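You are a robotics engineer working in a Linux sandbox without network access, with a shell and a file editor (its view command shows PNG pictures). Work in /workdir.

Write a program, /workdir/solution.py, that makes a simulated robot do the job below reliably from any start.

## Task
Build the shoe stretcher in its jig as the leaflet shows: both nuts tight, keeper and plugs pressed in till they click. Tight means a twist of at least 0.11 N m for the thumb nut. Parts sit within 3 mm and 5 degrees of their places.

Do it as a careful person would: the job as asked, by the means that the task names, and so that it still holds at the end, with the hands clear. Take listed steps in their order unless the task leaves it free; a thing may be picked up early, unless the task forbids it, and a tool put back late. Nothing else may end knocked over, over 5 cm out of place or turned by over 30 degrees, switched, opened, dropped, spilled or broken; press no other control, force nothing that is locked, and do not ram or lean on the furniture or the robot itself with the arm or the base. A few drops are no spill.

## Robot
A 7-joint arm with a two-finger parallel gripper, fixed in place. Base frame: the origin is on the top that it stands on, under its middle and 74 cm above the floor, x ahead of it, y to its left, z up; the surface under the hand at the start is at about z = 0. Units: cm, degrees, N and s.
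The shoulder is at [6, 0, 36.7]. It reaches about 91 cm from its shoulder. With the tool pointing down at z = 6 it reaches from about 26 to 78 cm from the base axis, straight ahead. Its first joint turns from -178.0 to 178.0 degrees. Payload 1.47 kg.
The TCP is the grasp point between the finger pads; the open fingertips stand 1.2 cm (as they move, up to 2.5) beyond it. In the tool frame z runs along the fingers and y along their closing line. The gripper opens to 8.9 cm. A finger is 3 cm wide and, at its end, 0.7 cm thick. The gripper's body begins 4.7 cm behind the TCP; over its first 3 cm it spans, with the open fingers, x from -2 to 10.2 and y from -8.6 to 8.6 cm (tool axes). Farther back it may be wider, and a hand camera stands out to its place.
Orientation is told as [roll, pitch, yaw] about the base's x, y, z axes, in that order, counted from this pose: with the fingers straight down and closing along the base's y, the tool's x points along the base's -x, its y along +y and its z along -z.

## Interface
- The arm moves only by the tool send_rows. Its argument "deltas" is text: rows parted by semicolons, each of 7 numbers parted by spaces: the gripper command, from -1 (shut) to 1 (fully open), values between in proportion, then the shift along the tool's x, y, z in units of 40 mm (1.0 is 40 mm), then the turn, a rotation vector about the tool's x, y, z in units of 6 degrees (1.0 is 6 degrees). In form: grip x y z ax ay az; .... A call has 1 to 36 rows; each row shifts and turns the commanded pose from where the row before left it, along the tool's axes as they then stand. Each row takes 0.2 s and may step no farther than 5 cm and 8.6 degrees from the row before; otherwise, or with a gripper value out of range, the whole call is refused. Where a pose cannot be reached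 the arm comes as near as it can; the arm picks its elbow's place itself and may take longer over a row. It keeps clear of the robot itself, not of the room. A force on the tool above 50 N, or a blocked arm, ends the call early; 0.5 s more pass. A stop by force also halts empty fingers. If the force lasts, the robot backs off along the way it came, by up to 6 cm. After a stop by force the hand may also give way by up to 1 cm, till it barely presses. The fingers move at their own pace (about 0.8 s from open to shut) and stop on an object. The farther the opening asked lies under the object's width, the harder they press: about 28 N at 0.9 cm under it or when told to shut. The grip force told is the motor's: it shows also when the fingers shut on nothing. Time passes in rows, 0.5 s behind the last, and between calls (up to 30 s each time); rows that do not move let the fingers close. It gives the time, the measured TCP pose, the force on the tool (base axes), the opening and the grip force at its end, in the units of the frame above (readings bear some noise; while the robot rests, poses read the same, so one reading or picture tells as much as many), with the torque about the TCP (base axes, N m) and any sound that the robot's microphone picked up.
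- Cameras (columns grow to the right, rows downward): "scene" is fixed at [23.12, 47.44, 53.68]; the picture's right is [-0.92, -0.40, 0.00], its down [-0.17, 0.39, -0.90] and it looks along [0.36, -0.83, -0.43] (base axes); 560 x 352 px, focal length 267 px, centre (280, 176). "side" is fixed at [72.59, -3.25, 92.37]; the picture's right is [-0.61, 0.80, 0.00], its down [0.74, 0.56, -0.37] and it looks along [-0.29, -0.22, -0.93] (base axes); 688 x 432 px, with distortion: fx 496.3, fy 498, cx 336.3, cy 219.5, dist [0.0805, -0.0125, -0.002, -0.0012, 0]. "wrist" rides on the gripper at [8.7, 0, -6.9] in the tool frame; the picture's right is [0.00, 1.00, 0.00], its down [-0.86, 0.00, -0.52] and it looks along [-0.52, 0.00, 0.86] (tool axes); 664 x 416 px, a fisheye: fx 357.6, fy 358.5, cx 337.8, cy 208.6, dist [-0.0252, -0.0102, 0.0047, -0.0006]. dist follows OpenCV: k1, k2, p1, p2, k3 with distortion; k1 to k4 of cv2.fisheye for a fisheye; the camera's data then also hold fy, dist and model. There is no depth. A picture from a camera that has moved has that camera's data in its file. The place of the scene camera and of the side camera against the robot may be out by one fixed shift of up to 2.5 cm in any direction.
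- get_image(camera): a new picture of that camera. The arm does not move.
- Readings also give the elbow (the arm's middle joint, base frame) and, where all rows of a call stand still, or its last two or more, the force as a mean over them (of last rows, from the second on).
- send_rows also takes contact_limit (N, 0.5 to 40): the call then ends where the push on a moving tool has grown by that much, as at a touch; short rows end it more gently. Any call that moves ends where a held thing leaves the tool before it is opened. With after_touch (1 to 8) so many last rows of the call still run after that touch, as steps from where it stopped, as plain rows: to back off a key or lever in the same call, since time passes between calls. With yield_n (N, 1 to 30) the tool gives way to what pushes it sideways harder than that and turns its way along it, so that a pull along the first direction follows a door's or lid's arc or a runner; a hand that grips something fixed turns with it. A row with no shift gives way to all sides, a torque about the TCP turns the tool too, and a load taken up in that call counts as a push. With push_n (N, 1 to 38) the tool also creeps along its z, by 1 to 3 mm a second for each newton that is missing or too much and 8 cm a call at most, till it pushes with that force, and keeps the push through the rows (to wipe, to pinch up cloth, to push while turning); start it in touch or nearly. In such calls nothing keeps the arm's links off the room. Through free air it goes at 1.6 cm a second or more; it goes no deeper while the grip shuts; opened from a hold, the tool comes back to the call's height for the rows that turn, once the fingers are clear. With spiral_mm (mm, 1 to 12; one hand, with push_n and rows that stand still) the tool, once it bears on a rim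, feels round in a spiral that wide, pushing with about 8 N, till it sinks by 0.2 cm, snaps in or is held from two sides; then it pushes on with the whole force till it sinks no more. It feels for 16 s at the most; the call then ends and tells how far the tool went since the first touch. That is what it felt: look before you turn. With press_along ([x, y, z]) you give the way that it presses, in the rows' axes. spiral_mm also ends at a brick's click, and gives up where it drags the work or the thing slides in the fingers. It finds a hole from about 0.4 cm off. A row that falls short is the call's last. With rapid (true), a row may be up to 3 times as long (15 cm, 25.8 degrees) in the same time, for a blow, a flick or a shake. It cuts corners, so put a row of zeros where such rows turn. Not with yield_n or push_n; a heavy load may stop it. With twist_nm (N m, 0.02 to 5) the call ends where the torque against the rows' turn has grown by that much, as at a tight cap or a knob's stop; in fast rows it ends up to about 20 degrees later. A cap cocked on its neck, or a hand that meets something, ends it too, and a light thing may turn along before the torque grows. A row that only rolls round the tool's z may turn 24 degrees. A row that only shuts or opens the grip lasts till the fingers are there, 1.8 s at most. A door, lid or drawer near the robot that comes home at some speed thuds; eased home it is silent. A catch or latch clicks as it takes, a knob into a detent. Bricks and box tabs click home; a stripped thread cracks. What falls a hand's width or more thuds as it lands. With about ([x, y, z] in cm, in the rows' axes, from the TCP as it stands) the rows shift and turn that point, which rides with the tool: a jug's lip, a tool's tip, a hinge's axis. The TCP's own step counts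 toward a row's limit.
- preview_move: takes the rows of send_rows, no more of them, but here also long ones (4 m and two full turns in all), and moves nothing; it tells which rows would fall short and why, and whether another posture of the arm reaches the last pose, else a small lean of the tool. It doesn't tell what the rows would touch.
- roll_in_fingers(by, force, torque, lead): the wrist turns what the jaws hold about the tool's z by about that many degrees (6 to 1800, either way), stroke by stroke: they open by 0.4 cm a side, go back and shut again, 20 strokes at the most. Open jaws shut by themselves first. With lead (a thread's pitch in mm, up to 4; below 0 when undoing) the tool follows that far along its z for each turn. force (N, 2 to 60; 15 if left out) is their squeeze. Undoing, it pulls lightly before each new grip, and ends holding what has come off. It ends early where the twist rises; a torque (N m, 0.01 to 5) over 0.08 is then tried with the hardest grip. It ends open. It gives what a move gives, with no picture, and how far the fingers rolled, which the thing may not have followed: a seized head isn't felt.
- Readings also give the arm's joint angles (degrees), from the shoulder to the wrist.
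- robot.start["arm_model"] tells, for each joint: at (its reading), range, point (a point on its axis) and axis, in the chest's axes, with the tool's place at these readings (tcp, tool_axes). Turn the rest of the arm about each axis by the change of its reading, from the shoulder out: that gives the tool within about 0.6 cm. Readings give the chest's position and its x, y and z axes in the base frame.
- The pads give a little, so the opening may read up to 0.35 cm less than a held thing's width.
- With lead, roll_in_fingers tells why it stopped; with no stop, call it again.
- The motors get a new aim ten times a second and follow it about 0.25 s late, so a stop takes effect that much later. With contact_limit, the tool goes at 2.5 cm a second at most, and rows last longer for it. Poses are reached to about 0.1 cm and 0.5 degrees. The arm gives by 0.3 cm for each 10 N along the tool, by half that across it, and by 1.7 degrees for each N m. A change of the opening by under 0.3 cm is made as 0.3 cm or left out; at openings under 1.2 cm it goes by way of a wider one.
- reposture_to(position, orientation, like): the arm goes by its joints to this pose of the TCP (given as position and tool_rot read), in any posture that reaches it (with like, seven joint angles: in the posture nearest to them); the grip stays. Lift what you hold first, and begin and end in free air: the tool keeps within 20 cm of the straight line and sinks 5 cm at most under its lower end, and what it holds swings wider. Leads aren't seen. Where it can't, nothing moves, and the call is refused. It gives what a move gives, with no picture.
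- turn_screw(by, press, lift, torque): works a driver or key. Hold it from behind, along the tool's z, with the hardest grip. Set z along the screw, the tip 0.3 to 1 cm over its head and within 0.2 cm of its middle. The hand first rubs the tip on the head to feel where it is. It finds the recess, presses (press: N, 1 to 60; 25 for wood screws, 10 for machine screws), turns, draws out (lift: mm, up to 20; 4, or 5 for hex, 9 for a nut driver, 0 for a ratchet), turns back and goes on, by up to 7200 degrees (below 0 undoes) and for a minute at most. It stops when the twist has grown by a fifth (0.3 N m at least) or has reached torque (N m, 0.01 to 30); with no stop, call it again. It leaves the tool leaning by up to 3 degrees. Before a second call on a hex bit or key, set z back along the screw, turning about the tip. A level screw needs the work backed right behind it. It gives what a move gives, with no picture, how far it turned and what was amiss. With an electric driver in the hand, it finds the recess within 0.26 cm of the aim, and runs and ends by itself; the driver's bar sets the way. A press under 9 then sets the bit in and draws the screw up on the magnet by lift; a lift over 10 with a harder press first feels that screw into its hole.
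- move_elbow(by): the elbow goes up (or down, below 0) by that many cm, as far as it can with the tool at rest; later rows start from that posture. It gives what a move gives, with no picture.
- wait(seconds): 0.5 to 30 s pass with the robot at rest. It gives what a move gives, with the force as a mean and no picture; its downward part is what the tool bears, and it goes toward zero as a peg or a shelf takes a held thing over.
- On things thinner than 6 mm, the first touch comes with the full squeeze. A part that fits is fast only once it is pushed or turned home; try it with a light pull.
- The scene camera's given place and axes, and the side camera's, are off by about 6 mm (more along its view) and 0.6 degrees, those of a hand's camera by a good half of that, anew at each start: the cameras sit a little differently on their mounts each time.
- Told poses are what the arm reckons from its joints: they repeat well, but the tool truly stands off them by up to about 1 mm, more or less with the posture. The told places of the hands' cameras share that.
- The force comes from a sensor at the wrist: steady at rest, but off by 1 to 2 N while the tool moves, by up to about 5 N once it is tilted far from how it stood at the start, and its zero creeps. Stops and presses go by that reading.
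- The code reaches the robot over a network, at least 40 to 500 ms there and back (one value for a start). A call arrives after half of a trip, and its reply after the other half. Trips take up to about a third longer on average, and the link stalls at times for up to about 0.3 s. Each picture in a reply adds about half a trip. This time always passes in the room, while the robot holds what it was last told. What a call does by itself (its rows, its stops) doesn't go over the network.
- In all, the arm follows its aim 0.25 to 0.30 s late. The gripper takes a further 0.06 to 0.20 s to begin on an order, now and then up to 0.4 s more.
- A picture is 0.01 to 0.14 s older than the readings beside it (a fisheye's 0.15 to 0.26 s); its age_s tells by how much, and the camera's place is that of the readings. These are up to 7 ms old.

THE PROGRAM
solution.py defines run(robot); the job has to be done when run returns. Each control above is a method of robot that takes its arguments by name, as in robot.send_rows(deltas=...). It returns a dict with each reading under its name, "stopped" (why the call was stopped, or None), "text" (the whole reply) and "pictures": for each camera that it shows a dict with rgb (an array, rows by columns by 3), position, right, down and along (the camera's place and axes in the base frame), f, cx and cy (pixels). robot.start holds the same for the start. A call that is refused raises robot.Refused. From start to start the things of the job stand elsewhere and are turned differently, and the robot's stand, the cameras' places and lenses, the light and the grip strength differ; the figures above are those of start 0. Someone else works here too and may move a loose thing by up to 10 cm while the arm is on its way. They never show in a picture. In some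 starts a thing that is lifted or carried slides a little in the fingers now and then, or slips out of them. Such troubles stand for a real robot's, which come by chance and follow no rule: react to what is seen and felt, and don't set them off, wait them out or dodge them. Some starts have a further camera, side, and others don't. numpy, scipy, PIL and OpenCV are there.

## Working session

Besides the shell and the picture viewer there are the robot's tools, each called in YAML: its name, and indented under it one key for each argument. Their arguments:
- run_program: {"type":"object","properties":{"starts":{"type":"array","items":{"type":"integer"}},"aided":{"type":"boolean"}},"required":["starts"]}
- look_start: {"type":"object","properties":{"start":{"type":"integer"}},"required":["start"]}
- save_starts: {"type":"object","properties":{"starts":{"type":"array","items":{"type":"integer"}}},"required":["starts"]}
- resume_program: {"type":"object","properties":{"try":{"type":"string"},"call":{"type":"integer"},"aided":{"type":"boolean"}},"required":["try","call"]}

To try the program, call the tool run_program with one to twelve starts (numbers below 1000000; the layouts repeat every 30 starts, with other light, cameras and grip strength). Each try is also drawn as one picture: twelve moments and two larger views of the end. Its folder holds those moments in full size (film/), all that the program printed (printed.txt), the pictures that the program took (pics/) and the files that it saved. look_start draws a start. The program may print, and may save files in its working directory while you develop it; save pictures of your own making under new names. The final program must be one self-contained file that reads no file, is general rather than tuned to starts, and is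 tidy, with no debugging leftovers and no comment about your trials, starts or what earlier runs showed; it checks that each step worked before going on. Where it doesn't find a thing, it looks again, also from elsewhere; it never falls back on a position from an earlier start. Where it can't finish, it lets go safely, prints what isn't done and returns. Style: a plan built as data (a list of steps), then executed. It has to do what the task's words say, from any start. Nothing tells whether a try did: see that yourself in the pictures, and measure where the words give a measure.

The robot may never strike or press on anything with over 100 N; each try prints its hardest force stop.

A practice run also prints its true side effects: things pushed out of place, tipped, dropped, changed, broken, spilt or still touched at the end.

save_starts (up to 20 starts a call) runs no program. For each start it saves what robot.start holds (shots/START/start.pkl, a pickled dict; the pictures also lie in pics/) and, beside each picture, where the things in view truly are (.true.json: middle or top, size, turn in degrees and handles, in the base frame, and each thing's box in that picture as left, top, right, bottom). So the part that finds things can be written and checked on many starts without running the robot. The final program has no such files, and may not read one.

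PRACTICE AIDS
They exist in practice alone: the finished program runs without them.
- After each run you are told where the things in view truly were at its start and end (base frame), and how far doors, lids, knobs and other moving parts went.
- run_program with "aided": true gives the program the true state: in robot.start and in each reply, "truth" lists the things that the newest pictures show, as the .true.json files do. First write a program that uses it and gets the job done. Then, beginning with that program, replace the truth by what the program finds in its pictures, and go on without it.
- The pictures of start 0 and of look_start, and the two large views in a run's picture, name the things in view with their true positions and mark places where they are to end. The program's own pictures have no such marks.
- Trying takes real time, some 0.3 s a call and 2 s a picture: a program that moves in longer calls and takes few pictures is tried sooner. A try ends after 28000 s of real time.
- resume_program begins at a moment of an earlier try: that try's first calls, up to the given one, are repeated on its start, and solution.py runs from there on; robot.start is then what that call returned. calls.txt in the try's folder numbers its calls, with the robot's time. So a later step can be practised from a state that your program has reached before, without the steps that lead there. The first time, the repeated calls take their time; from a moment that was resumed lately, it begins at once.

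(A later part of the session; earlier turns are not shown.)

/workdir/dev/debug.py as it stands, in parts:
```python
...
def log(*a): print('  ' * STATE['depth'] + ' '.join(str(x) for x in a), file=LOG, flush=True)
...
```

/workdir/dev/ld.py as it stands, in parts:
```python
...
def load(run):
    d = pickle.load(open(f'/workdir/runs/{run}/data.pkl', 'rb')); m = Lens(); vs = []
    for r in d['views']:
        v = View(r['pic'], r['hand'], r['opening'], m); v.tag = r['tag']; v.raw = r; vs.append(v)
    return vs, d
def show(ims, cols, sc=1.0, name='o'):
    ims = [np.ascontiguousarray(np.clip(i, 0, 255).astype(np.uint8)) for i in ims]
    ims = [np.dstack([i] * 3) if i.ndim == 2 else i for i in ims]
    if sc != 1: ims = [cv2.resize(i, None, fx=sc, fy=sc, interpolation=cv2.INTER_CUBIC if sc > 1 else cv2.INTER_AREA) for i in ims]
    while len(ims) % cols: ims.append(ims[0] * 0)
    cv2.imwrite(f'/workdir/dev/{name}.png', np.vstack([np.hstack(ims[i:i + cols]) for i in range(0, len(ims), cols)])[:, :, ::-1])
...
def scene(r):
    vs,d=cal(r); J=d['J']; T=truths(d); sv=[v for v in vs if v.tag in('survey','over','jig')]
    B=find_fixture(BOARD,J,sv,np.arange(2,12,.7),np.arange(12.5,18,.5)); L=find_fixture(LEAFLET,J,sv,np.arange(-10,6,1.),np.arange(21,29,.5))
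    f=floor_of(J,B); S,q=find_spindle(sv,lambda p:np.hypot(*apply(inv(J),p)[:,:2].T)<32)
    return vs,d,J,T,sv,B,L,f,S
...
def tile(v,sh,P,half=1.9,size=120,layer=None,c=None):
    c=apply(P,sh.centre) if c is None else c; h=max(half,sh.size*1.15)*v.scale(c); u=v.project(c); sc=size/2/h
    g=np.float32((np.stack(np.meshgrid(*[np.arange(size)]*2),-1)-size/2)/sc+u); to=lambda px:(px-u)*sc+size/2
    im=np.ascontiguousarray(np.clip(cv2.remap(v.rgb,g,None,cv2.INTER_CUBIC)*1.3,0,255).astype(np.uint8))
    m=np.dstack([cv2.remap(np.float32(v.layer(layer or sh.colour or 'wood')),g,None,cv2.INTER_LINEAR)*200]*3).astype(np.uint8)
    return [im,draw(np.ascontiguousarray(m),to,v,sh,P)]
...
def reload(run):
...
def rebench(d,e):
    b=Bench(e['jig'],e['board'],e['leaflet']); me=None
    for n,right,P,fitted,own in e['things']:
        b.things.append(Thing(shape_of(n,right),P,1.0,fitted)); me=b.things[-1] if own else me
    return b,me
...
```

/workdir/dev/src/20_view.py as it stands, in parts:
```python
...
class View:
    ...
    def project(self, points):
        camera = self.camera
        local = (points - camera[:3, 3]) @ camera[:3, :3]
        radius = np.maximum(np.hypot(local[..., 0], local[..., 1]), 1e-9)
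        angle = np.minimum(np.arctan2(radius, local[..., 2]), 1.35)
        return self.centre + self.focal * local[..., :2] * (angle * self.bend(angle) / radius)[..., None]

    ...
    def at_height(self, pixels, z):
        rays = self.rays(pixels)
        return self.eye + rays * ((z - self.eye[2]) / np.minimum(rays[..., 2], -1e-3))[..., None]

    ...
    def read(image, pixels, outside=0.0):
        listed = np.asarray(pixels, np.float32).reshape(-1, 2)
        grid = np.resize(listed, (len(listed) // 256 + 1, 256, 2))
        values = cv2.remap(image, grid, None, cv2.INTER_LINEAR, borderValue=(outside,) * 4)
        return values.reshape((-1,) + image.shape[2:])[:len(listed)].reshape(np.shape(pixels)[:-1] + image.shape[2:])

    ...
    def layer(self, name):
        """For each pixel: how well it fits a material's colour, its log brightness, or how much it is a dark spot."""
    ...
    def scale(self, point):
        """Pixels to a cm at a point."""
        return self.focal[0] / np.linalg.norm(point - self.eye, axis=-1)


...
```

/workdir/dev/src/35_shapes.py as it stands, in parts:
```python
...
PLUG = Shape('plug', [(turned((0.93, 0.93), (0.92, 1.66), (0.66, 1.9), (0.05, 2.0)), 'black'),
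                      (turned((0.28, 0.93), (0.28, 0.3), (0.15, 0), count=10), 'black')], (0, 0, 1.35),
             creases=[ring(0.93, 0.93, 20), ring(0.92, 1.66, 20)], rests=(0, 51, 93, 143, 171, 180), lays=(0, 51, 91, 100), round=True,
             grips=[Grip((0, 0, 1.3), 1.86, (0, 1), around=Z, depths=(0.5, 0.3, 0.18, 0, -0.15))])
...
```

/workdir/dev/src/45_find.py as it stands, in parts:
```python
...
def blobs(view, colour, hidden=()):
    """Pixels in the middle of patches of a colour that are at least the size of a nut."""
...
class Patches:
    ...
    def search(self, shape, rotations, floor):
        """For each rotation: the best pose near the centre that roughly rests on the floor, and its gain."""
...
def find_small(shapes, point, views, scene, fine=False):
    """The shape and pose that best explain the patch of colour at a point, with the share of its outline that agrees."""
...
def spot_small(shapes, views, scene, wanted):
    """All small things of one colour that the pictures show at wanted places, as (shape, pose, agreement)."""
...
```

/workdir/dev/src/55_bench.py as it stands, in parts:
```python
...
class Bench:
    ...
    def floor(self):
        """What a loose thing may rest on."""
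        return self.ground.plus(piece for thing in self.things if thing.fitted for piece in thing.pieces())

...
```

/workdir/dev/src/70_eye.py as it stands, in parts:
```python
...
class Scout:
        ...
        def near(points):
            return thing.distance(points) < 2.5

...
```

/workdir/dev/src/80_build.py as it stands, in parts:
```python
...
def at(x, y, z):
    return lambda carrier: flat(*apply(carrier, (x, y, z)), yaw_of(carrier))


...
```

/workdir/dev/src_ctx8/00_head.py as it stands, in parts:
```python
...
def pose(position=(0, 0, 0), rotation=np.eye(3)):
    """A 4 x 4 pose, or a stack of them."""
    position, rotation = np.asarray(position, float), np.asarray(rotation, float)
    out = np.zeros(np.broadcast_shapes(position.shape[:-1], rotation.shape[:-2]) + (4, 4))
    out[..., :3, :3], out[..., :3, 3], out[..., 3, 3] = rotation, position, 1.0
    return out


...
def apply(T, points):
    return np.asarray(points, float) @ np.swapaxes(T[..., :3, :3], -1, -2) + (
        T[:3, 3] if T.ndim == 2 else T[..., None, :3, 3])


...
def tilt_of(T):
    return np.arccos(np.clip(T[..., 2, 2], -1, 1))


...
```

```bash
cd /workdir/dev; ./lg 029_start44 'call 391' 16 190 | grep -v 'fit '; echo ......; ./lg 029_start45 'call 395' 75 200 | grep -v 'fit \|#4[3-9][0-9] send\|touch True\|leaned'; echo ......; ./lg 029_start50 'call 320' 60 200 | grep -v 'fit ' | head -30; grep -n 'plug' ../runs/029_start44/log.txt | grep 'notice_small' | head -20 | cut -c1-150
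```

```text
> do  left instep plug [call 391, t 1194]
  > inspect  <plug [-22.78  21.12   2.08] y46.0 t143.1 s0.96> [call 391, t 1194]
  < inspect False <plug [-22.78  21.12   2.08] y46.0 t143.1 s0.96> TRUE bunion plug d[-6.92 -4.63  0.28] dyaw 28.0 tilt 180
  notice_small + <plug [-27.76  27.32   2.18] y-88.9 t171.0 s0.98>  TRUE bunion plug d[-0.13 -0.06  0.19] dyaw -106.9 tilt 180
  > inspect  <plug [-27.76  27.32   2.18] y-88.9 t171.0 s0.98> [call 400, t 1229]
  < inspect True <plug [-27.76  27.52   2.  ] y-84.0 t180.0 s0.99> TRUE bunion plug d[-0.09 -0.06  0.  ] dyaw -102.0 tilt 180
  < choose_grasp None
  < choose_grasp None
  < choose_grasp None
  < choose_grasp None
  > put_aside  <plug [-27.76  27.52   2.  ] y-84.0 t180.0 s0.99>  [call 405, t 1245]
    < choose_grasp None
    < choose_grasp None
    < choose_grasp None
    < choose_grasp None
    < choose_grasp None
......
> do  right front plug [call 395, t 1116]
  > inspect  <plug [-6.42  7.64  2.04] y34.7 t171.0 s0.66> [call 395, t 1116]
  < inspect True <plug [-6.53  6.5   0.32] y89.5 t51.0 s0.51> TRUE bunion plug d[ 0.1  -0.19 -0.15] dyaw -77.6 tilt 147
  < choose_grasp <grasp c12.90 w1.9 open 2.9/2.9 lean 41/10 q[ 69.  44.  -0. 109. -12.  68. 154.]>
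  < choose_grasp <grasp c9.18 w1.9 open 3.3/2.9 lean 21/30 q[ 66.  30.  -0. 132. -13.  39. -11.]>
  > take  <plug [-6.53  6.5   0.32] y89.5 t51.0 s0.51>  [call 399, t 1124]
    #404 send_rows {'contact_limit': 6} p[22.33, 32.4, 3.86] q[ 73  29  -6 131  -7  38 -15] F[0.6, 0.2, -0.7] M[-0.05, 0.09, -0.03] w3.25  
    #405 send_rows {} p[22.4, 32.74, 4.18] q[ 73  29  -6 131  -7  38 -15] F[1.4, 2.7, 4.9] M[-0.03, 0.14, -0.05] w0.00 stopped in row 1: the force on the tool passed its limit at 50 N (the readings ar
    TROUBLE the fingers missed the plug
  TROUBLE the fingers missed the plug
> recover  [call 406, t 1136]
  notice_small + <plug [-5.68  7.93  1.78] y26.0 t143.0 s0.82>  TRUE bunion plug d[ 0.1   0.19 -0.12] dyaw -137.1 tilt 153
> do  right front plug [call 412, t 1148]
  > inspect  <plug [-5.68  7.93  1.78] y26.0 t143.0 s0.82> [call 412, t 1148]
  < inspect True <plug [-6.78  6.53  0.57] y54.7 t63.7 s0.51> TRUE bunion plug d[-0.02 -0.15 -0.09] dyaw -108.4 tilt 153
  < choose_grasp None
  < choose_grasp <grasp c11.93 w1.9 open 2.9/3.3 lean 45/20 q[ 59.  49.   0. 101.   4.  74. 164.]>
  > take  <plug [-6.78  6.53  0.57] y54.7 t63.7 s0.51>  [call 416, t 1158]
    #422 send_rows {'contact_limit': 6} p[23.67, 33.09, 3.5] q[ 78  51 -21 101  19  77 152] F[1.5, 1.7, 0.3] M[-0.06, 0.1, -0.05] w2.89  
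  > insert  right front plug [call 424, t 1178]
    in hand  TRUE bunion plug d[ 0.14 -0.06 -0.07] dyaw -109.8 tilt 94
    #429 send_rows {'contact_limit': 3.0} p[38.45, 21.71, 7.66] q[ 48  19 -13 142  16  21  18] F[0.8, 0.3, 0.2] M[-0.12, 0.14, 0.01] w1.81 stopped in row 4: TOUCH 
  pushed 29 N clicked False over floor 0.56
  > press  right front plug <plug [ 8.64 -2.93  4.09] y163.9 t0.1 s0.51> [call 497, t 1282]
    #500 send_rows {'contact_limit': 3.0} p[37.59, 21.5, 8.29] q[ 37  16  -3 146   3  17 -58] F[0.4, 0.1, 0.3] M[-0.01, 0.07, 0.0] w0.00 stopped in row 9: TOUCH 
    pushed 42 N clicked False over floor 1.08
  < press False
  > check  right front plug [call 512, t 1312]
    TROUBLE the right front plug is not home
  TROUBLE the right front plug is not home
> recover  [call 521, t 1328]
> do  right front plug [call 526, t 1339]
  notice_small + <plug [-15.21   3.6    1.71] y117.2 t51.0 s0.41>  TRUE heel block d[-2.85  4.33 -1.17] dyaw 116.2 tilt 0
  > inspect  <plug [-15.21   3.6    1.71] y117.2 t51.0 s0.41> [call 536, t 1373]
    #538 reposture_to  p[43.64, 5.06, 36.66] q[   0    3   -1  106   14   97 -153] F[0.3, 0.2, -1.3] M[0.02, 0.12, 0.03] w8.87  
  < inspect False <plug [-15.21   3.6    1.71] y117.2 t51.0 s0.41> TRUE heel block d[-2.85  4.33 -1.17] dyaw 116.2 tilt 0
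  #544 reposture_to  p[10.94, 30.38, 16.94] q[ 78  -2  14 149 -26  51 -36] F[0.3, 0.0, -1.0] M[-0.03, -0.01, -0.01] w8.87  
  notice_small + <plug [1.16 1.43 6.21] y114.0 t93.0 s0.53>  TRUE bunion plug d[-2.22 -1.76  0.56] dyaw -95.1 tilt 0
  notice_small + <plug [-3.52  0.9   7.06] y118.1 t143.0 s0.43>  TRUE spreader spindle d[6.38 0.4  1.66] dyaw 118.1 tilt 0
  notice_small + <plug [-16.5    1.31   4.92] y-80.0 t51.0 s0.55>  TRUE heel block d[-3.65  0.58  2.05] dyaw -81.1 tilt 0
  > inspect  <plug [-16.5    1.31   4.92] y-80.0 t51.0 s0.55> [call 546, t 1396]
  < inspect False <plug [-16.5    1.31   4.92] y-80.0 t51.0 s0.55> TRUE heel block d[-3.65  0.58  2.05] dyaw -81.1 tilt 0
......
> do  left instep plug [call 320, t 972]
  > inspect  <plug [-29.82  20.07   0.36] y-8.4 t50.9 s0.86> [call 320, t 972]
    #322 reposture_to  p[25.92, 32.37, 18.13] q[ 87  -1 -27 144  -6  38 -55] F[0.0, -0.7, 1.0] M[0.11, 0.01, -0.01] w8.84  
  < inspect True <plug [-28.93  20.01   0.  ] y94.4 t0.0 s0.96> TRUE bunion plug d[-0.02  0.12  0.  ] dyaw -75.5 tilt 0
  < choose_grasp <grasp c2.35 w1.9 open 3.3/3.3 lean 10/10 q[59. 79.  0. 40.  1. 50. -6.]>
  < choose_grasp <grasp c0.38 w1.9 open 3.3/3.3 lean 10/10 q[59. 81.  0. 38.  1. 51. -6.]>
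  > take  <plug [-28.93  20.01   0.  ] y94.4 t0.0 s0.96>  [call 327, t 996]
    #329 reposture_to  p[44.33, 62.27, 15.54] q[ 56  50   0  78  27  31 125] F[0.1, -0.8, 0.8] M[0.04, 0.01, -0.02] w8.84  
    #335 send_rows {'contact_limit': 6} p[44.23, 64.83, 3.26] q[ 54  82  13  37 -15  52   0] F[0.5, -0.4, 0.7] M[0.03, 0.1, 0.0] w3.28  
  > insert  left instep plug [call 337, t 1020]
    #338 send_rows {} p[43.98, 63.95, 9.96] q[ 52  68  14  52 -15  51   0] F[0.0, -1.0, 0.5] M[0.11, 0.01, -0.01] w0.00 stopped in row 4: the held thing left the tool 
    TROUBLE a part slipped out of the fingers
  TROUBLE a part slipped out of the fingers
> recover  [call 338, t 1022]
  notice_small - <plug [-21.49  20.19   2.09] y71.1 t143.1 s0.85>
  notice_small - <plug [-36.1   12.9    0.27] y8.3 t51.0 s0.58>
  notice_small + <plug [-21.95  19.54  -0.04] y94.5 t0.0 s0.86>  TRUE bunion plug d[-0.08  0.24 -0.04] dyaw 86.6 tilt 0
  notice_small + <plug [-34.34  20.68   0.  ] y28.8 t50.8 s0.79>  TRUE bunion plug d[-0.19  0.35 -0.37] dyaw 16.9 tilt 180
  notice_small + <plug [-35.1   13.14   0.13] y83.8 t0.0 s0.93>  TRUE bunion plug d[-0.1   0.18  0.13] dyaw -38.1 tilt 0
> do  left instep plug [call 344, t 1034]
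  > inspect  <plug [-35.1   13.14   0.13] y83.8 t0.0 s0.93> [call 344, t 1034]
  < inspect True <plug [-34.96  13.36   0.  ] y101.8 t0.0 s0.59> TRUE bunion plug d[0.11 0.04 0.  ] dyaw -20.1 tilt 0
  < choose_grasp <grasp c2.64 w1.9 open 3.3/3.3 lean 15/15 q[66. 83. -0. 35. -3. 47. 12.]>
  < choose_grasp <grasp c0.70 w1.9 open 3.3/3.3 lean 15/15 q[66. 86. -0. 31. -3. 48. 11.]>
  > take  <plug [-34.96  13.36   0.  ] y101.8 t0.0 s0.59>  [call 349, t 1050]
    #354 send_rows {'contact_limit': 6} p[37.33, 70.75, 3.3] q[ 64  85   7  31 -12  48  14] F[0.2, -1.1, 0.6] M[0.13, 0.06, 0.0] w3.24  
  > insert  left instep plug [call 356, t 1068]
    in hand  TRUE bunion plug d[ 0.14  0.13 -0.04] dyaw -19.1 tilt 0
    #361 send_rows {'contact_limit': 3.0} p[26.03, 32.41, 8.65] q[ 75  15 -17 149 -46  12 104] F[-0.1, -0.9, 1.1] M[0.14, 0.02, 0.02] w1.88 stopped in row 5: TOUCH 
    touch True [-0.07  0.05  1.12]
23:  notice_small + <plug [-14.62  13.65   2.02] y171.8 t92.9 s0.74> 
24:  notice_small + <plug [-8.06 20.74  2.31] y140.8 t92.9 s0.64> 
25:  notice_small + <plug [-22.87  21.13   2.08] y46.0 t143.1 s0.96> 
28:  notice_small + <plug [29.14 21.45 -0.12] y98.8 t0.1 s0.92> 
398:  notice_small + <plug [-27.76  27.32   2.18] y-88.9 t171.0 s0.98>  TRUE bunion plug d[-0.13 -0.06  0.19] dyaw -106.9 tilt 180
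419:  notice_small + <plug [-27.42  28.69   0.96] y77.0 t92.9 s0.74>  TRUE bunion plug d[ 0.11 -0.17 -0.09] dyaw 59.0 tilt 180
422:  notice_small - <plug [-27.42  28.69   0.96] y77.0 t92.9 s0.74>
423:  notice_small + <plug [-27.95  27.62   2.02] y157.6 t171.2 s0.95>  TRUE bunion plug d[-0.05 -0.01  0.04] dyaw 139.6 tilt 180
443:  notice_small + <plug [28.78 18.56  1.8 ] y-6.1 t93.0 s0.95>  TRUE bunion plug d[-0.04 -0.01 -0.06] dyaw -88.1 tilt 93
446:  notice_small - <plug [28.78 18.56  1.8 ] y-6.1 t93.0 s0.95>
447:  notice_small + <plug [28.77 18.55  1.76] y-6.1 t93.1 s0.99>  TRUE bunion plug d[-0.06 -0.   -0.1 ] dyaw -88.1 tilt 93
597:  notice_small + <plug [-28.39  28.35  -0.04] y-51.8 t50.9 s0.96>  TRUE bunion plug d[ 0.13  0.09 -0.41] dyaw -69.8 tilt 180
601:  notice_small - <plug [-28.39  28.35  -0.04] y-51.8 t50.9 s0.96>
602:  notice_small + <plug [-26.52  27.12   0.82] y-19.6 t93.1 s0.95>  TRUE bunion plug d[-0.16 -0.36 -0.24] dyaw -37.6 tilt 180
626:  notice_small + <plug [-27.21  28.37   0.02] y-122.4 t50.9 s0.84>  TRUE bunion plug d[ 0.1  -0.19 -0.35] dyaw -140.4 tilt 180
630:  notice_small - <plug [-27.21  28.37   0.02] y-122.4 t50.9 s0.84>
631:  notice_small + <plug [-26.58  27.11   0.79] y-20.9 t93.1 s0.95>  TRUE bunion plug d[-0.15 -0.31 -0.26] dyaw -38.9 tilt 180
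654:  notice_small + <plug [-28.86  28.23   0.8 ] y148.9 t92.9 s0.87>  TRUE bunion plug d[ 0.11  0.18 -0.25] dyaw 130.9 tilt 180
658:  notice_small - <plug [-28.86  28.23   0.8 ] y148.9 t92.9 s0.87>
659:  notice_small + <plug [-28.91  28.07   0.82] y155.1 t92.8 s0.94>  TRUE bunion plug d[ 0.04  0.18 -0.23] dyaw 137.1 tilt 180
```

```bash
cd /workdir/dev; ./lg 029_start50 'call 435' 40 200 | grep -v 'fit \|choose_grasp None' | head -22; cat t_slip.py; cat > t2.py <<'EOF'
import pickle,sys,numpy as np
d=pickle.load(open('/workdir/runs/%s/data.pkl'%sys.argv[1],'rb')); last=None
for k,r in enumerate(d['views'][:int(sys.argv[3])]):
    now=[tuple(t['centre']) for t in r['truth'] if sys.argv[2] in t['name']]
    new=[p for p in now if p not in (last or set())]
    if new: print(k,r['hand'][:3,3].round(0),new)
    last=(last or set())|set(now)
EOF
python t2.py 029_start44 plug 100; grep -n 'view 8[0-9] \|view 7[0-9] ' ../runs/029_start44/log.txt | cut -c1-30 | tr '\n' ' '
```

```text
> do  left front plug [call 435, t 1214]
  > inspect  <plug [-18.41 -30.08   1.  ] y28.3 t93.1 s0.85> [call 435, t 1214]
  < inspect True <plug [-18.6  -30.17   1.01] y31.3 t93.0 s0.89> TRUE bunion plug d[-0.2   0.05  0.06] dyaw -82.6 tilt 93
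  > put_aside  <plug [-18.6  -30.17   1.01] y31.3 t93.0 s0.89>  [call 439, t 1225]
    < choose_grasp <grasp c6.55 w1.9 open 3.3/3.3 lean 18/75 q[105.  60.  -0.  73.  -6.  64. -13.]>
    < choose_grasp <grasp c1.15 w1.9 open 3.3/3.3 lean 0/0 q[ 96.  44.  -0. 106.  -0.  30. -39.]>
    < choose_grasp <grasp c0.84 w1.9 open 3.3/3.3 lean 0/0 q[ 96.  44.  -0. 106.  -0.  30. -39.]>
    > take  <plug [-18.6  -30.17   1.01] y31.3 t93.0 s0.89>  [call 439, t 1225]
      #444 send_rows {'contact_limit': 6} p[-7.18, 56.85, 3.2] q[ 88  63  25  71 -30  68  -1] F[0.1, -0.7, 0.6] M[0.13, 0.02, -0.01] w3.24  
    > set_down    3.26 [call 446, t 1242]
      #447 send_rows {} p[0.8, 47.4, 6.78] q[ 37  80  54  84  -8  79 -96] F[0.1, -0.8, 0.8] M[0.1, -0.08, -0.16] w0.00 stopped in row 33: the held thing left the tool 
      TROUBLE a part slipped out of the fingers
    TROUBLE a part slipped out of the fingers
  TROUBLE a part slipped out of the fingers
> recover  [call 447, t 1250]
  #448 send_rows {} p[0.8, 47.34, 10.22] q[ 35  77  56  87  -7  80 -94] F[0.1, -0.9, 0.4] M[0.07, -0.03, -0.16] w0.00  {'heard': 'thud'}
  #450 reposture_to  p[0.76, 47.37, 10.17] q[  73   56    3   84   39   91 -125] F[-0.2, -0.5, 1.0] M[0.11, -0.12, -0.1] w0.00  
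> do  left front plug [call 459, t 1277]
  > inspect  <plug [-34.34  20.68   0.  ] y28.8 t50.8 s0.79> [call 459, t 1277]
  < inspect True <plug [-33.08  21.2    2.  ] y-94.0 t180.0 s0.65> TRUE bunion plug d[-0.04 -0.22  0.  ] dyaw -105.9 tilt 180
  > put_aside  <plug [-33.08  21.2    2.  ] y-94.0 t180.0 s0.65>  [call 465, t 1299]
    < choose_grasp <grasp c7.88 w1.9 open 3.3/3.3 lean 70/19 q[ 73.  94.  -0.  34. -90.  56. 122.]>
import glob,pickle,re,numpy as np
for f in sorted(glob.glob('/workdir/runs/02[1-9]*/log.txt')+glob.glob('/workdir/runs/0[3-9]*/log.txt')):
    L=open(f).read().splitlines(); d=None; last=None; part=None
    for i,l in enumerate(L):
        if l.strip().startswith('> take'): part=re.search(r'<([a-z ]+) \[',l).group(1)
        if 'left the tool' in l and l.strip().startswith('#'):
            z=float(re.search(r'p\[([^]]*)\]',l).group(1).split(',')[2])
            nxt=[m for m in L[i:] if '< inspect' in m and part in m.split('TRUE')[-1]][:1]
            print(f.split('/')[-2],part,'z %.0f'%z, nxt and nxt[0].split('tilt')[-1])
0 [ 6. 45. 33.] [(45.1, 69.3, 1.0), (44.5, 53.1, 2.1), (46.0, 16.8, 1.0), (38.0, 59.4, 1.8)]
83 [43. 68.  7.] [(51.3, 73.3, 1.1)]
84 [45. 64.  9.] [(52.1, 73.9, 1.0)]
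95 [50. 14. 19.] [(43.2, 18.3, 1.8)]
318:    view 70 q [ 64.  10.   324:    view 71 q [ 54.  22. - 325:    view 72 q [ 54.  10.   329:    view 73 q [ 70.  15. - 333:    view 74 q [ 76.  17. - 353:    view 75 q [ 34.  12.   354:    view 76 q [ 41.   6.   359:    view 77 q [ 18.  33.   360:    view 78 q [ 41.  34.   364:    view 79 q [  16.   43. 368:    view 80 q [  11.   20. 388:    view 81 q [ 65.   4.   389:    view 82 q [ 60.   7.   394:    view 83 q [  58.   72. 395:    view 84 q [ 64.  63. - 397:  view 85 q [ 78.  45. -20 400:    view 86 q [  59.   75. 401:    view 87 q [  59.   74. 417:  view 88 q [  56.   56.   418:  view 89 q [ 62.  46. -25 
```

View /workdir/runs/029_start45/film.png

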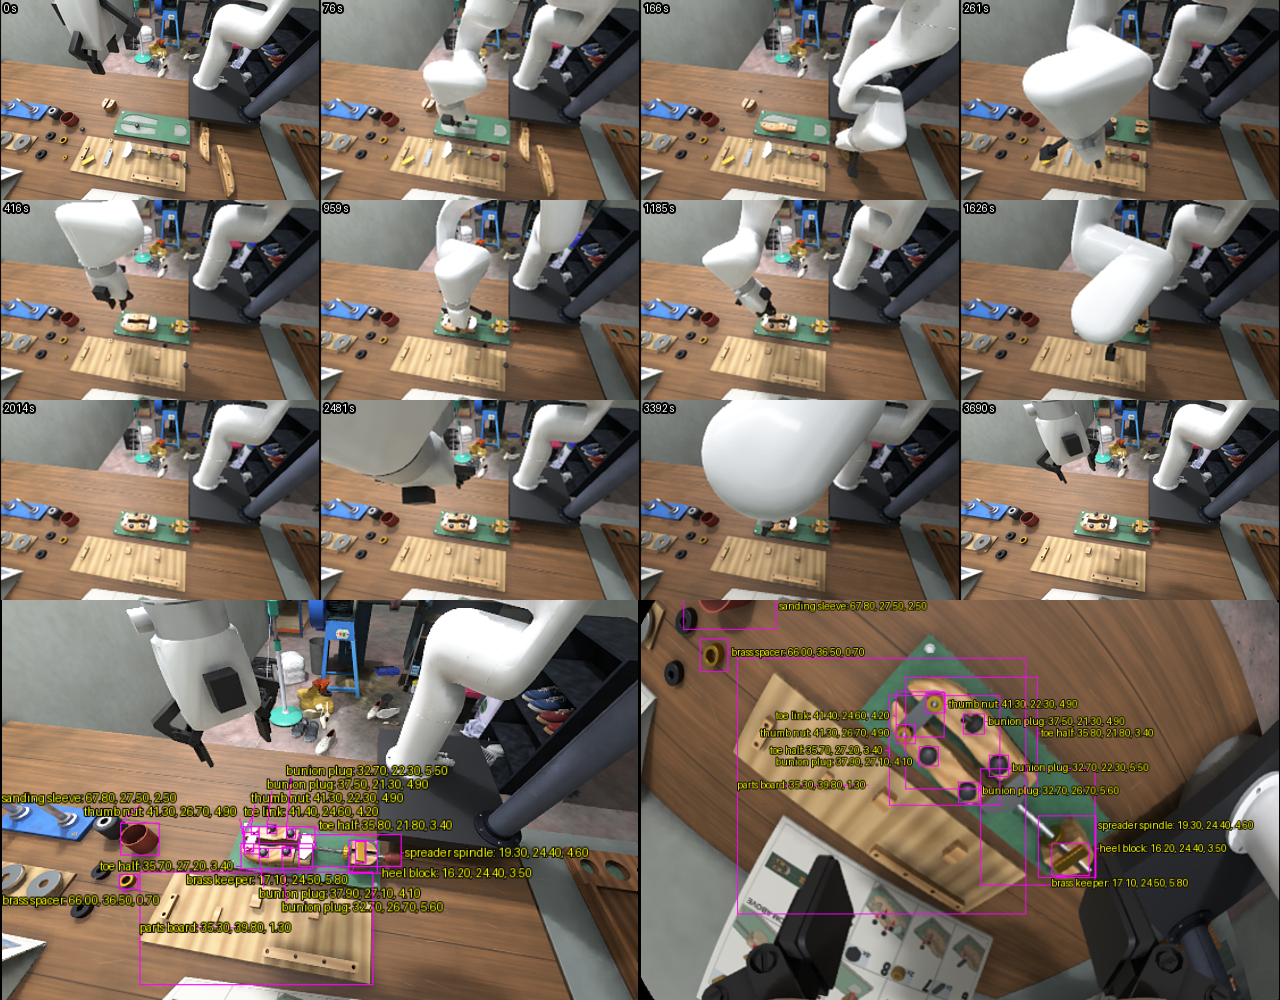

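```bash
cd /workdir/dev; cat > t_slip.py <<'EOF'
import glob,pickle,re,numpy as np
np.set_printoptions(precision=0,suppress=True)
for f in sorted(glob.glob('/workdir/runs/02[1-69]*/log.txt')+glob.glob('/workdir/runs/0[3-9]*/log.txt')):
    L=open(f).read().splitlines(); d=None; part=None; view=0; takes=0
    T={int(l.split()[0]):float(l.split()[1]) for l in open(f.replace('log.txt','calls.txt')) if l.split()[0].isdigit()}
    for i,l in enumerate(L):
        s=l.strip()
        if s.startswith('view'): view=int(s.split()[1])
        if s.startswith('> take'): part=re.search(r'<([a-z ]+) \[',l).group(1); takes+=1
        if s.startswith(('> insert','> set_down')): c0=int(re.search(r'call (\d+)',l).group(1))
        if 'left the tool' in l and s.startswith('#'):
            p=np.array([float(x) for x in re.search(r'p\[([^]]*)\]',l).group(1).split(',')]); c=int(s.split()[0][1:])
            d=d or pickle.load(open(f.replace('log.txt','data.pkl'),'rb'))
            key=part.split()[-1]; old={tuple(t['centre']) for r in d['views'][:view+1] for t in r['truth'] or [] if key in t['name']}
            new=[t for r in d['views'][view+1:] for t in r['truth'] or [] if key in t['name'] and min(np.linalg.norm(np.subtract(t['centre'],o)) for o in old)>0.5]
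            print(f.split('/')[-2],'take',takes,part,'z %.0f'%p[2],'dt %.1f'%(T[c]-T[c0-1]),re.search(r'row \d+',l).group(0), new and 'went %.0f tilt %d'%(np.linalg.norm((new[0]['centre']-p)[:2]),new[0]['tilt']))
EOF
python t_slip.py; sed -n '/^def tip_depth/,/^$/p' src/*.py
```

```text
def tip_depth(opening):
    """How far the fingertips stand beyond the TCP at an opening."""
    swing = np.arcsin(0.6448 - (FULL_OPENING - opening) / 11.0)
    return 5.5 * np.cos(swing) - 3.0
Traceback (most recent call last):
  File "/workdir/dev/t_slip.py", line 16, in <module>
    print(f.split('/')[-2],'take',takes,part,'z %.0f'%p[2],'dt %.1f'%(T[c]-T[c0-1]),re.search(r'row \d+',l).group(0), new and 'went %.0f tilt %d'%(np.linalg.norm((new[0]['centre']-p)[:2]),new[0]['tilt']))
                                                                             ^^
NameError: name 'c0' is not defined. Did you mean: 'c'?
```

```bash
cd /workdir/dev; sed -i "s/if s.startswith(('> insert','> set_down')): c0=int(re.search(r'call (\\\\d+)',l).group(1))/if s.startswith(('> insert','> set_down','> take')): c0=int(re.search(r'call (\\\\d+)',l).group(1))+(6 if 'take' in s else 0)/" t_slip.py; python t_slip.py | sed 's/_start/s/' | column -c 200
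```

```text
bash: column: command not found
Traceback (most recent call last):
  File "/workdir/dev/t_slip.py", line 16, in <module>
    print(f.split('/')[-2],'take',takes,part,'z %.0f'%p[2],'dt %.1f'%(T[c]-T[c0-1]),re.search(r'row \d+',l).group(0), new and 'went %.0f tilt %d'%(np.linalg.norm((new[0]['centre']-p)[:2]),new[0]['tilt']))
                                                                                    ^^^^^^^^^^^^^^^^^^^^^^^^^^^^^
AttributeError: 'NoneType' object has no attribute 'group'
```

```bash
cd /workdir/dev; sed -i "s/re.search(r'row \\\\d+',l).group(0)/re.findall(r'row (\\\\d+)',l)/" t_slip.py; python t_slip.py | sed 's/_start/s/' | paste - - 
```

```text
021s0 take 1 spindle z 6 dt 2.7 ['2'] went 4 tilt 5	021s0 take 17 plug z 6 dt 1.9 ['1'] went 2 tilt 118
021s0 take 18 plug z 5 dt 6.6 ['24'] went 2 tilt 93	021s6 take 13 thumb nut z 12 dt 4.6 ['12'] went 4 tilt 0
022s10 take 11 plug z 12 dt 4.9 ['14'] went 3 tilt 0	023s6 take 10 thumb nut z 13 dt 5.2 ['16'] went 4 tilt 0
023s6 take 15 plug z 11 dt 5.7 [] went 16 tilt 180	023s6 take 16 plug z 7 dt 4.6 ['11'] went 4 tilt 180
023s6 take 20 plug z 10 dt 3.2 ['5'] went 5 tilt 171	023s6 take 22 plug z 9 dt 4.8 [] went 14 tilt 49
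024s15 take 1 plug z 9 dt 4.7 ['11'] went 7 tilt 180	024s15 take 6 keeper z 16 dt 5.4 ['15'] went 6 tilt 0
024s15 take 11 plug z 8 dt 4.8 ['10'] went 4 tilt 180	024s15 take 19 plug z 12 dt 4.5 ['9'] went 13 tilt 93
024s20 take 14 plug z 10 dt 13.0 ['13'] went 3 tilt 49	024s21 take 7 spindle z 9 dt 40.3 ['1'] went 5 tilt 12
024s22 take 7 keeper z 15 dt 3.0 ['4'] went 2 tilt 180	024s22 take 9 keeper z 8 dt 4.8 ['15'] went 3 tilt 90
024s22 take 10 keeper z 10 dt 14.2 ['6'] went 12 tilt 90	024s22 take 13 toe link z 13 dt 3.2 ['7'] went 4 tilt 153
024s23 take 10 plug z 18 dt 3.6 ['6'] went 8 tilt 49	024s24 take 14 plug z 6 dt 8.9 ['35'] went 3 tilt 180
025s19 take 8 thumb nut z 10 dt 2.7 ['4'] went 4 tilt 0	025s21 take 1 plug z 5 dt 5.6 ['19'] went 10 tilt 180
025s22 take 5 heel block z 11 dt 2.9 ['5'] went 8 tilt 0	025s22 take 7 spindle z 10 dt 3.9 ['10'] went 6 tilt 24
025s22 take 9 keeper z 18 dt 3.1 ['7'] went 1 tilt 51	025s25 take 6 spindle z 10 dt 2.9 ['6'] went 4 tilt 0
025s26 take 4 heel block z 10 dt 2.8 ['5'] went 9 tilt 90	025s27 take 2 toe half z 8 dt 3.9 ['9'] went 6 tilt 0
025s27 take 6 spindle z 12 dt 2.9 ['4'] went 13 tilt 1	026s21 take 2 plug z 7 dt 5.6 ['19'] went 2 tilt 93
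026s21 take 18 plug z 11 dt 3.3 ['8'] went 13 tilt 172	026s21 take 21 plug z 6 dt 3.2 ['8'] went 17 tilt 93
026s21 take 22 plug z 11 dt 26.5 ['24'] went 7 tilt 180	029s21 take 8 spindle z 6 dt 2.8 ['2'] went 4 tilt 0
029s21 take 8 spindle z 8 dt 3.6 ['1'] went 4 tilt 0	029s21 take 9 spindle z 11 dt 2.8 ['5'] went 1 tilt 18
029s26 take 3 toe half z 8 dt 2.3 ['4'] went 32 tilt 2	029s26 take 4 toe half z 8 dt 30.4 ['3'] went 1 tilt 1
029s26 take 6 heel block z 11 dt 4.1 ['12'] went 12 tilt 90	029s44 take 11 toe link z 6 dt 3.0 ['2'] went 16 tilt 0
029s44 take 15 plug z 11 dt 3.4 ['7'] went 10 tilt 93	029s48 take 9 thumb nut z 14 dt 2.6 ['3'] went 1 tilt 90
029s50 take 12 plug z 10 dt 2.6 ['4'] went 6 tilt 180	029s50 take 15 plug z 7 dt 8.2 ['33'] went 45 tilt 93
029s52 take 4 toe half z 10 dt 3.4 ['7'] went 29 tilt 0	029s52 take 8 keeper z 12 dt 9.0 ['35'] went 2 tilt 90
```

```bash
cd /workdir/dev; export OMP_NUM_THREADS=1; python t2.py 029_start50 plug 30; grep -n 'view \|fit plug\|> \|in hand' ../runs/029_start45/log.txt | sed -n '/call 395/,/call 536/p' | cut -c1-175 | grep -v '> take\|> do' | head -50; sed -n '/^def attitudes/,/^def silhouette/p' src/45_find.py
```

```text
0 [51.  8. 33.] [(44.5, 64.9, 1.0), (37.7, 71.0, 1.0), (21.2, 32.8, 2.3), (44.1, 57.8, 1.0)]
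14 [30. 66. 12.] [(-6.0, 55.4, 0.9)]
394:  > inspect  <plug [-6.42  7.64  2.04] y34.7 t171.0 s0.66> [call 395, t 1116]
395:    view 75 q [ 80.  24.  -4. 136. -33.  40. -30.]
396:    view 76 q [ 67.  31.  -8. 122.  13.  54.   4.]
397:  < inspect True <plug [-6.53  6.5   0.32] y89.5 t51.0 s0.51> TRUE bunion plug d[ 0.1  -0.19 -0.15] dyaw -77.6 tilt 147
401:    view 77 q [ 74.  25.  -6. 133.  -7.  42. -16.]
402:    fit plug (v77) moved [-0.01  0.05 -0.01] [-0. -0. -0.] agreed 0.40 -> [-6.54  6.55  0.32] y89.5 t51.0 T bunion plug d[ 0.1  -0.14 -0.15] dyaw -77.6 tilt 147
407:> recover  [call 406, t 1136]
408:  view 78 q [ 69.  -3.  -5. 146.   2.  30. -12.]
409:  view 79 q [ 56.  -7.   2. 150.  -9.  38.  95.]
410:  notice_small + <plug [-5.68  7.93  1.78] y26.0 t143.0 s0.82>  TRUE bunion plug d[ 0.1   0.19 -0.12] dyaw -137.1 tilt 153
412:  > inspect  <plug [-5.68  7.93  1.78] y26.0 t143.0 s0.82> [call 412, t 1148]
413:    view 80 q [ 48.  25.   3. 133.  28.  43.  26.]
414:    view 81 q [ 64.  29.   8. 126. -23.  51. -15.]
415:  < inspect True <plug [-6.78  6.53  0.57] y54.7 t63.7 s0.51> TRUE bunion plug d[-0.02 -0.15 -0.09] dyaw -108.4 tilt 153
419:    view 82 q [ 79.  48. -22. 102.  19.  80. 152.]
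420:    fit plug (v82) moved [-0.11 -0.08  0.  ] [-0.    0.   -0.01] agreed 0.54 -> [-6.89  6.45  0.57] y54.7 t63.7 T bunion plug d[-0.13 -0.23 -0.09] dyaw -108.4 tilt 153
422:  > insert  right front plug [call 424, t 1178]
423:    view 83 q [ 42.  25. -13. 126.  19.  49.  12.]
424:    fit plug (v83) moved [-0.01 -0.    0.01] [-0.01  0.24 -0.  ] agreed 0.35 -> [ 8.98 -2.69  5.69] y165.1 t0.4 
425:    fit plug (v83) moved [0.23 0.01 0.24] [-0.83 16.95 -0.08] agreed 0.68 -> [ 8.83 -2.7   5.98] y164.2 t17.0 
426:    in hand  TRUE bunion plug d[ 0.14 -0.06 -0.07] dyaw -109.8 tilt 94
427:    fit toe half (v83) moved [-0.1  -0.04  0.07] [ 0.   -0.   -0.03] agreed 1.00 -> [ 6.73 -2.78  1.27] y0.3 t0.0 T toe half d[-0.06 -0.16  0.02] dyaw 0.2 tilt 0
453:  > press  right front plug <plug [ 8.64 -2.93  4.09] y163.9 t0.1 s0.51> [call 497, t 1282]
458:  > check  right front plug [call 512, t 1312]
459:    view 84 q [ 40.   6.  -2. 145.  -6.  31. -62.]
460:    view 85 q [ 41.   8.  -9. 142.   6.  34.  28.]
461:    fit toe half (v84, v85) moved [0. 0. 0.] [0. 0. 0.] agreed 0.00 -> [ 6.73 -2.78  1.2 ] y0.3 t0.0 T toe half d[-0.16 -0.16 -0.05] dyaw 0.2 tilt 0
462:    fit plug (v84, v85) moved [-0.71 -0.34  0.17] [-1.36 -2.72 -1.14] agreed 0.33 -> [ 8.25 -3.05  3.27] y162.7 t3.0 T bunion plug d[-0.39  0.09 -0.63] dyaw -113.3 tilt 93
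463:    view 86 q [ 34.  13. -12. 125.  14.  54.  28.]
464:    view 87 q [ 44.  15.  -1. 122.  -8.  55. -26.]
465:    fit toe half (v84, v85, v86, v87) moved [0. 0. 0.] [0. 0. 0.] agreed 0.00 -> [ 6.73 -2.78  1.2 ] y0.3 t0.0 T toe half d[-0.16 -0.16 -0.05] dyaw 0.2 tilt 0
466:    fit plug (v84, v85, v86, v87) moved [-0.51 -0.56  0.48] [ 4.41  3.92 -0.35] agreed 0.54 -> [ 8.3  -3.13  3.58] y163.7 t5.9 T bunion plug d[-0.22 -0.09 -0.32] dyaw -112
469:> recover  [call 521, t 1328]
470:  view 88 q [ 39.   0.  -3. 143.   4.  32. -27.]
471:  view 89 q [ 32.  -3.  -3. 146. -10.  36.  82.]
473:  view 90 q [ 30.   2.  -2. 118. -32.  71. 117.]
474:  view 91 q [ 49. -17.  -5. 148.   3.  68.  12.]
475:  view 92 q [ 73.   6.  12. 115.  35.  59. -99.]
476:  view 93 q [ 43.  43. -13.  64.  40.  61. -72.]
477:  view 94 q [  27.  -19.  -29.  134.    7.   89. -150.]
478:  notice_small + <plug [-15.21   3.6    1.71] y117.2 t51.0 s0.41>  TRUE heel block d[-2.85  4.33 -1.17] dyaw 116.2 tilt 0
479:  > inspect  <plug [-15.21   3.6    1.71] y117.2 t51.0 s0.41> [call 536, t 1373]
def attitudes(shape, fine):
    """Rotations in which a thing may lie, and for each whether it is one of its rests on a level floor."""
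    tilts = [(tilt, 0) for tilt in shape.rests]
    if fine and shape.round and shape.grips:
        tilts += [(tilt, 1) for tilt in (25, 45, 70, 115, 158) if tilt < max(shape.rests)]
    if fine and shape is KEEPER:
        tilts += [(tilt, lean) for tilt in (0, 25, 53, 90, 135, 180) for lean in (-22, 1, 22)]
    if fine and shape is LINK:
        tilts += [(tilt, lean) for tilt in (0, 25, 50, 75) for lean in (-20, 1, 20)]
    out = []
    for tilt, lean in tilts:
        level = tilt % 180 == 0 and abs(lean) < 2
        yaws = [0] if shape.round and level else np.arange(0, 180 if level else 360, 15 if fine else 24)
        out += [(turn(Z * rad(yaw)) @ turn(X * rad(lean)) @ turn(Y * rad(tilt)), lean == 0) for yaw in yaws]
    return np.array([rotation for rotation, _ in out]), np.array([rest for _, rest in out])


def unsupported(shape, T, floor):
    """How far a pose floats over the floor, and how far it sinks into it."""
    points = apply(T, shape.points)
    under = floor.at(points[:, None] + ring(0.25, 0, 6))
    return np.maximum([(points[:, 2] - under.max(1)).min() - 0.1, (under.min(1) - points[:, 2]).max() - 0.1], 0)


def levelled(shape, T, views, floor):
    """A pose that is all but upright on a level floor, refitted to stand on it; any other pose as it is."""
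    under = floor.at(apply(T, shape.points))
    if tilt_of(T) > rad(3) or np.ptp(under) > 0.05 or abs(T[2, 3] - under[0]) > 0.3:
        return T
    return fit(shape, flat(*T[:2, 3], under[0], yaw_of(T)), views, np.r_[1, 1, 0.01, 1e-3, 1e-3, 0.1], (0.2, 0.12))[0]


def settled(shape, T, floor):
    """A pose lowered or raised onto the floor, where that is level and near; one that is all but upright is made so."""
    if tilt_of(T) < rad(6) and shape.size < 3.5:
        T = flat(*apply(T, shape.centre), yaw_of(T)) @ pose(-shape.centre)
    points = apply(T, shape.points)
    under = floor.at(points[:, None] + ring(0.2, 0, 6))
    low, high = ((points[:, 2] - level).min() for level in (under.max(1), under.min(1)))
    return shifted(T, -Z * low) if high - low < 0.03 and abs(low) < 0.35 else shifted(T, Z * 0.08)


def find_small(shapes, point, views, scene, fine=False):
    """The shape and pose that best explain the patch of colour at a point, with the share of its outline that agrees."""
    found, floor = [], scene.floor
    for colour in {shape.colour for shape in shapes}:
        kin = [shape for shape in shapes if shape.colour == colour]
        size = max(shape.size for shape in kin)
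        coarse, sharp = (Patches(views, colour, point, size, cell, scene) for cell in (0.14, 0.07))
        for shape in kin if coarse.cuts else []:
            rotations, rests = attitudes(shape, fine)
            poses, gains = coarse.search(shape, rotations, floor)
            order = np.argsort(-gains - 0.02 * rests)
            axes = rotations[order][:, :, 2] if shape.round else np.c_[rotations[order][:, :, 2], abs(rotations[order][:, :, 1])]
            tried = [order[k] for k in thinned(axes, 0.5)[:5 if fine else 1]]
            tilts = rotations[order, 2, 2].round(2)
            tried += [order[(tilts == tilt) & rests[order]][0] for tilt in set(tilts[rests[order]]) if fine]
            for k in (k for k in set(tried) if gains[k] > max(0.4, 0.5 * gains.max())):
                axes = turn(Z * yaw_of(pose(rotation=rotations[k] @ turn(Z * np.pi / 2))))
                spread = np.r_[1, 1, 1 if fine else 0.2, [0.01 if rests[k] else 0.25] * 2, 0.3]
                T, agreed = fit(shape, poses[k], views, spread, (0.35, 0.2, 0.12) if fine else (0.3, 0.2), axes)
                floats, sinks = unsupported(shape, T, floor)
                gain = (sharp.gain(shape, T) + 0.3 * contours(shape, T, views, scene.heights) + 0.3 * agreed
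                        - min(floats + sinks, 0.6) + 0.1 * rests[k] + 0.1 * (tilt_of(T) < 0.1))
                found += [(gain, shape, T, agreed)] if sinks < 0.6 and (shape.grips or agreed > 0.45) else []
    return max(found, key=lambda entry: entry[0])[1:] if found else (None, None, 0.0)


def silhouette(shape, T, views):
```

```bash
cd /workdir/dev; export OMP_NUM_THREADS=1; cat > t1.py <<'EOF'
from ld import *
vs,d=reload('029_start45'); ims=[]
for k,p in ((75,(22.3,31.9,1.1)),(76,(22.3,31.9,1.1)),(80,(22.2,31.9,1.1)),(81,(22.2,31.9,1.1)),(83,None),(84,(37.5,21.3,4.9)),(85,(37.5,21.3,4.9)),(86,(37.5,21.3,4.9)),(88,(37.5,21.3,4.9)),(89,(37.5,21.3,4.9))):
    v=vs[k]; p=np.array(p if p else min((t['centre'] for t in v.raw['truth'] if 'plug' in t['name']),key=lambda c:np.linalg.norm(c-v.hand[:3,3])))
    ims+=tile(v,PLUG,pose(p-Z),3.0,170,'black',p)[:1]+[np.uint8(np.dstack([cv2.remap(np.float32(v.layer('black')),np.float32((np.stack(np.meshgrid(*[np.arange(170)]*2),-1)-85)/(85/(3*v.scale(p)))+v.project(p)),None,1)*220]*3))]
show(ims,8)
e=[e for e in d['events'] if e['name']=='inspect' and e['view']>89][0]
b,_=rebench(d,e); b.things=[t for t in b.things if t.fitted]; print([t.shape.name for t in b.things])
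p=np.array([37.5,21.3,4.9])
for ks in ((84,85),(86,87),(88,89),(84,85,86,87)):
    views=[vs[k] for k in ks]; sc=b.scene('black'); sh,T,s=find_small([PLUG],p,views,sc,True)
    print(ks,sh and (apply(T,PLUG.centre),np.degrees(tilt_of(T)),s),[ (v.at_height(blobs(v,'black',sc.hidden),5)).round(1).tolist() for v in views][:1] and '', len(spot_small([PLUG],views,sc,lambda q:np.linalg.norm(q-p,axis=1)<5)))
    for v in views[:1]:
        px=blobs(v,'black',sc.hidden); q=v.at_height(px,1.5); near=v.at_height(px,sc.floor.at(q,True)+.95); k=np.linalg.norm(px-v.project(p),axis=1).argmin(); print('  blob',np.linalg.norm(px[k]-v.project(p)).round(),q[k],near[k])
EOF
timeout 300 python t1.py; sed -n '/^def blobs/,/^def thinned/p' src/45_find.py
```

```text
['spindle', 'toe half', 'heel block', 'toe half', 'keeper', 'thumb nut', 'plug', 'plug', 'plug', 'toe link', 'thumb nut']
(84, 85) (array([37.202, 21.179,  4.887]), np.float64(92.90291225251708), np.float64(0.8167211975256564))  0
  blob 6.0 [37.84  18.691  1.5  ] [37.668 19.398  2.55 ]
(86, 87) (array([37.232, 21.181,  4.921]), np.float64(92.99097546460773), np.float64(0.8269502458681671))  0
  blob 3.0 [34.032 21.962  1.5  ] [39.614 20.601  7.45 ]
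(88, 89) (array([37.212, 21.172,  4.867]), np.float64(92.9170094209617), np.float64(0.8840979688096009))  1
  blob 5.0 [36.215 19.37   1.5  ] [37.543 21.663  6.15 ]
(84, 85, 86, 87) (array([37.213, 21.179,  4.903]), np.float64(92.99835588776727), np.float64(0.8208967730011093))  0
  blob 6.0 [37.84  18.691  1.5  ] [37.668 19.398  2.55 ]
def blobs(view, colour, hidden=()):
    """Pixels in the middle of patches of a colour that are at least the size of a nut."""
    scale = view.focal[0] / (1.15 * view.eye[2])
    shown = view.layer(colour) * view.clear * (1 - view.mask(hidden, 2))
    inside = cv2.distanceTransform(np.uint8(cv2.GaussianBlur(shown, (0, 0), 0.22 * scale) > 0.42), cv2.DIST_L2, 3)
    near = cv2.dilate(inside, np.ones((int(1.5 * scale),) * 2, np.uint8)) < 3.2 * scale
    return peaks(cv2.GaussianBlur(inside, (0, 0), 0.25 * scale) * near, 0.2 * scale, int(1.4 * scale) | 1)


def thinned(points, apart):
```

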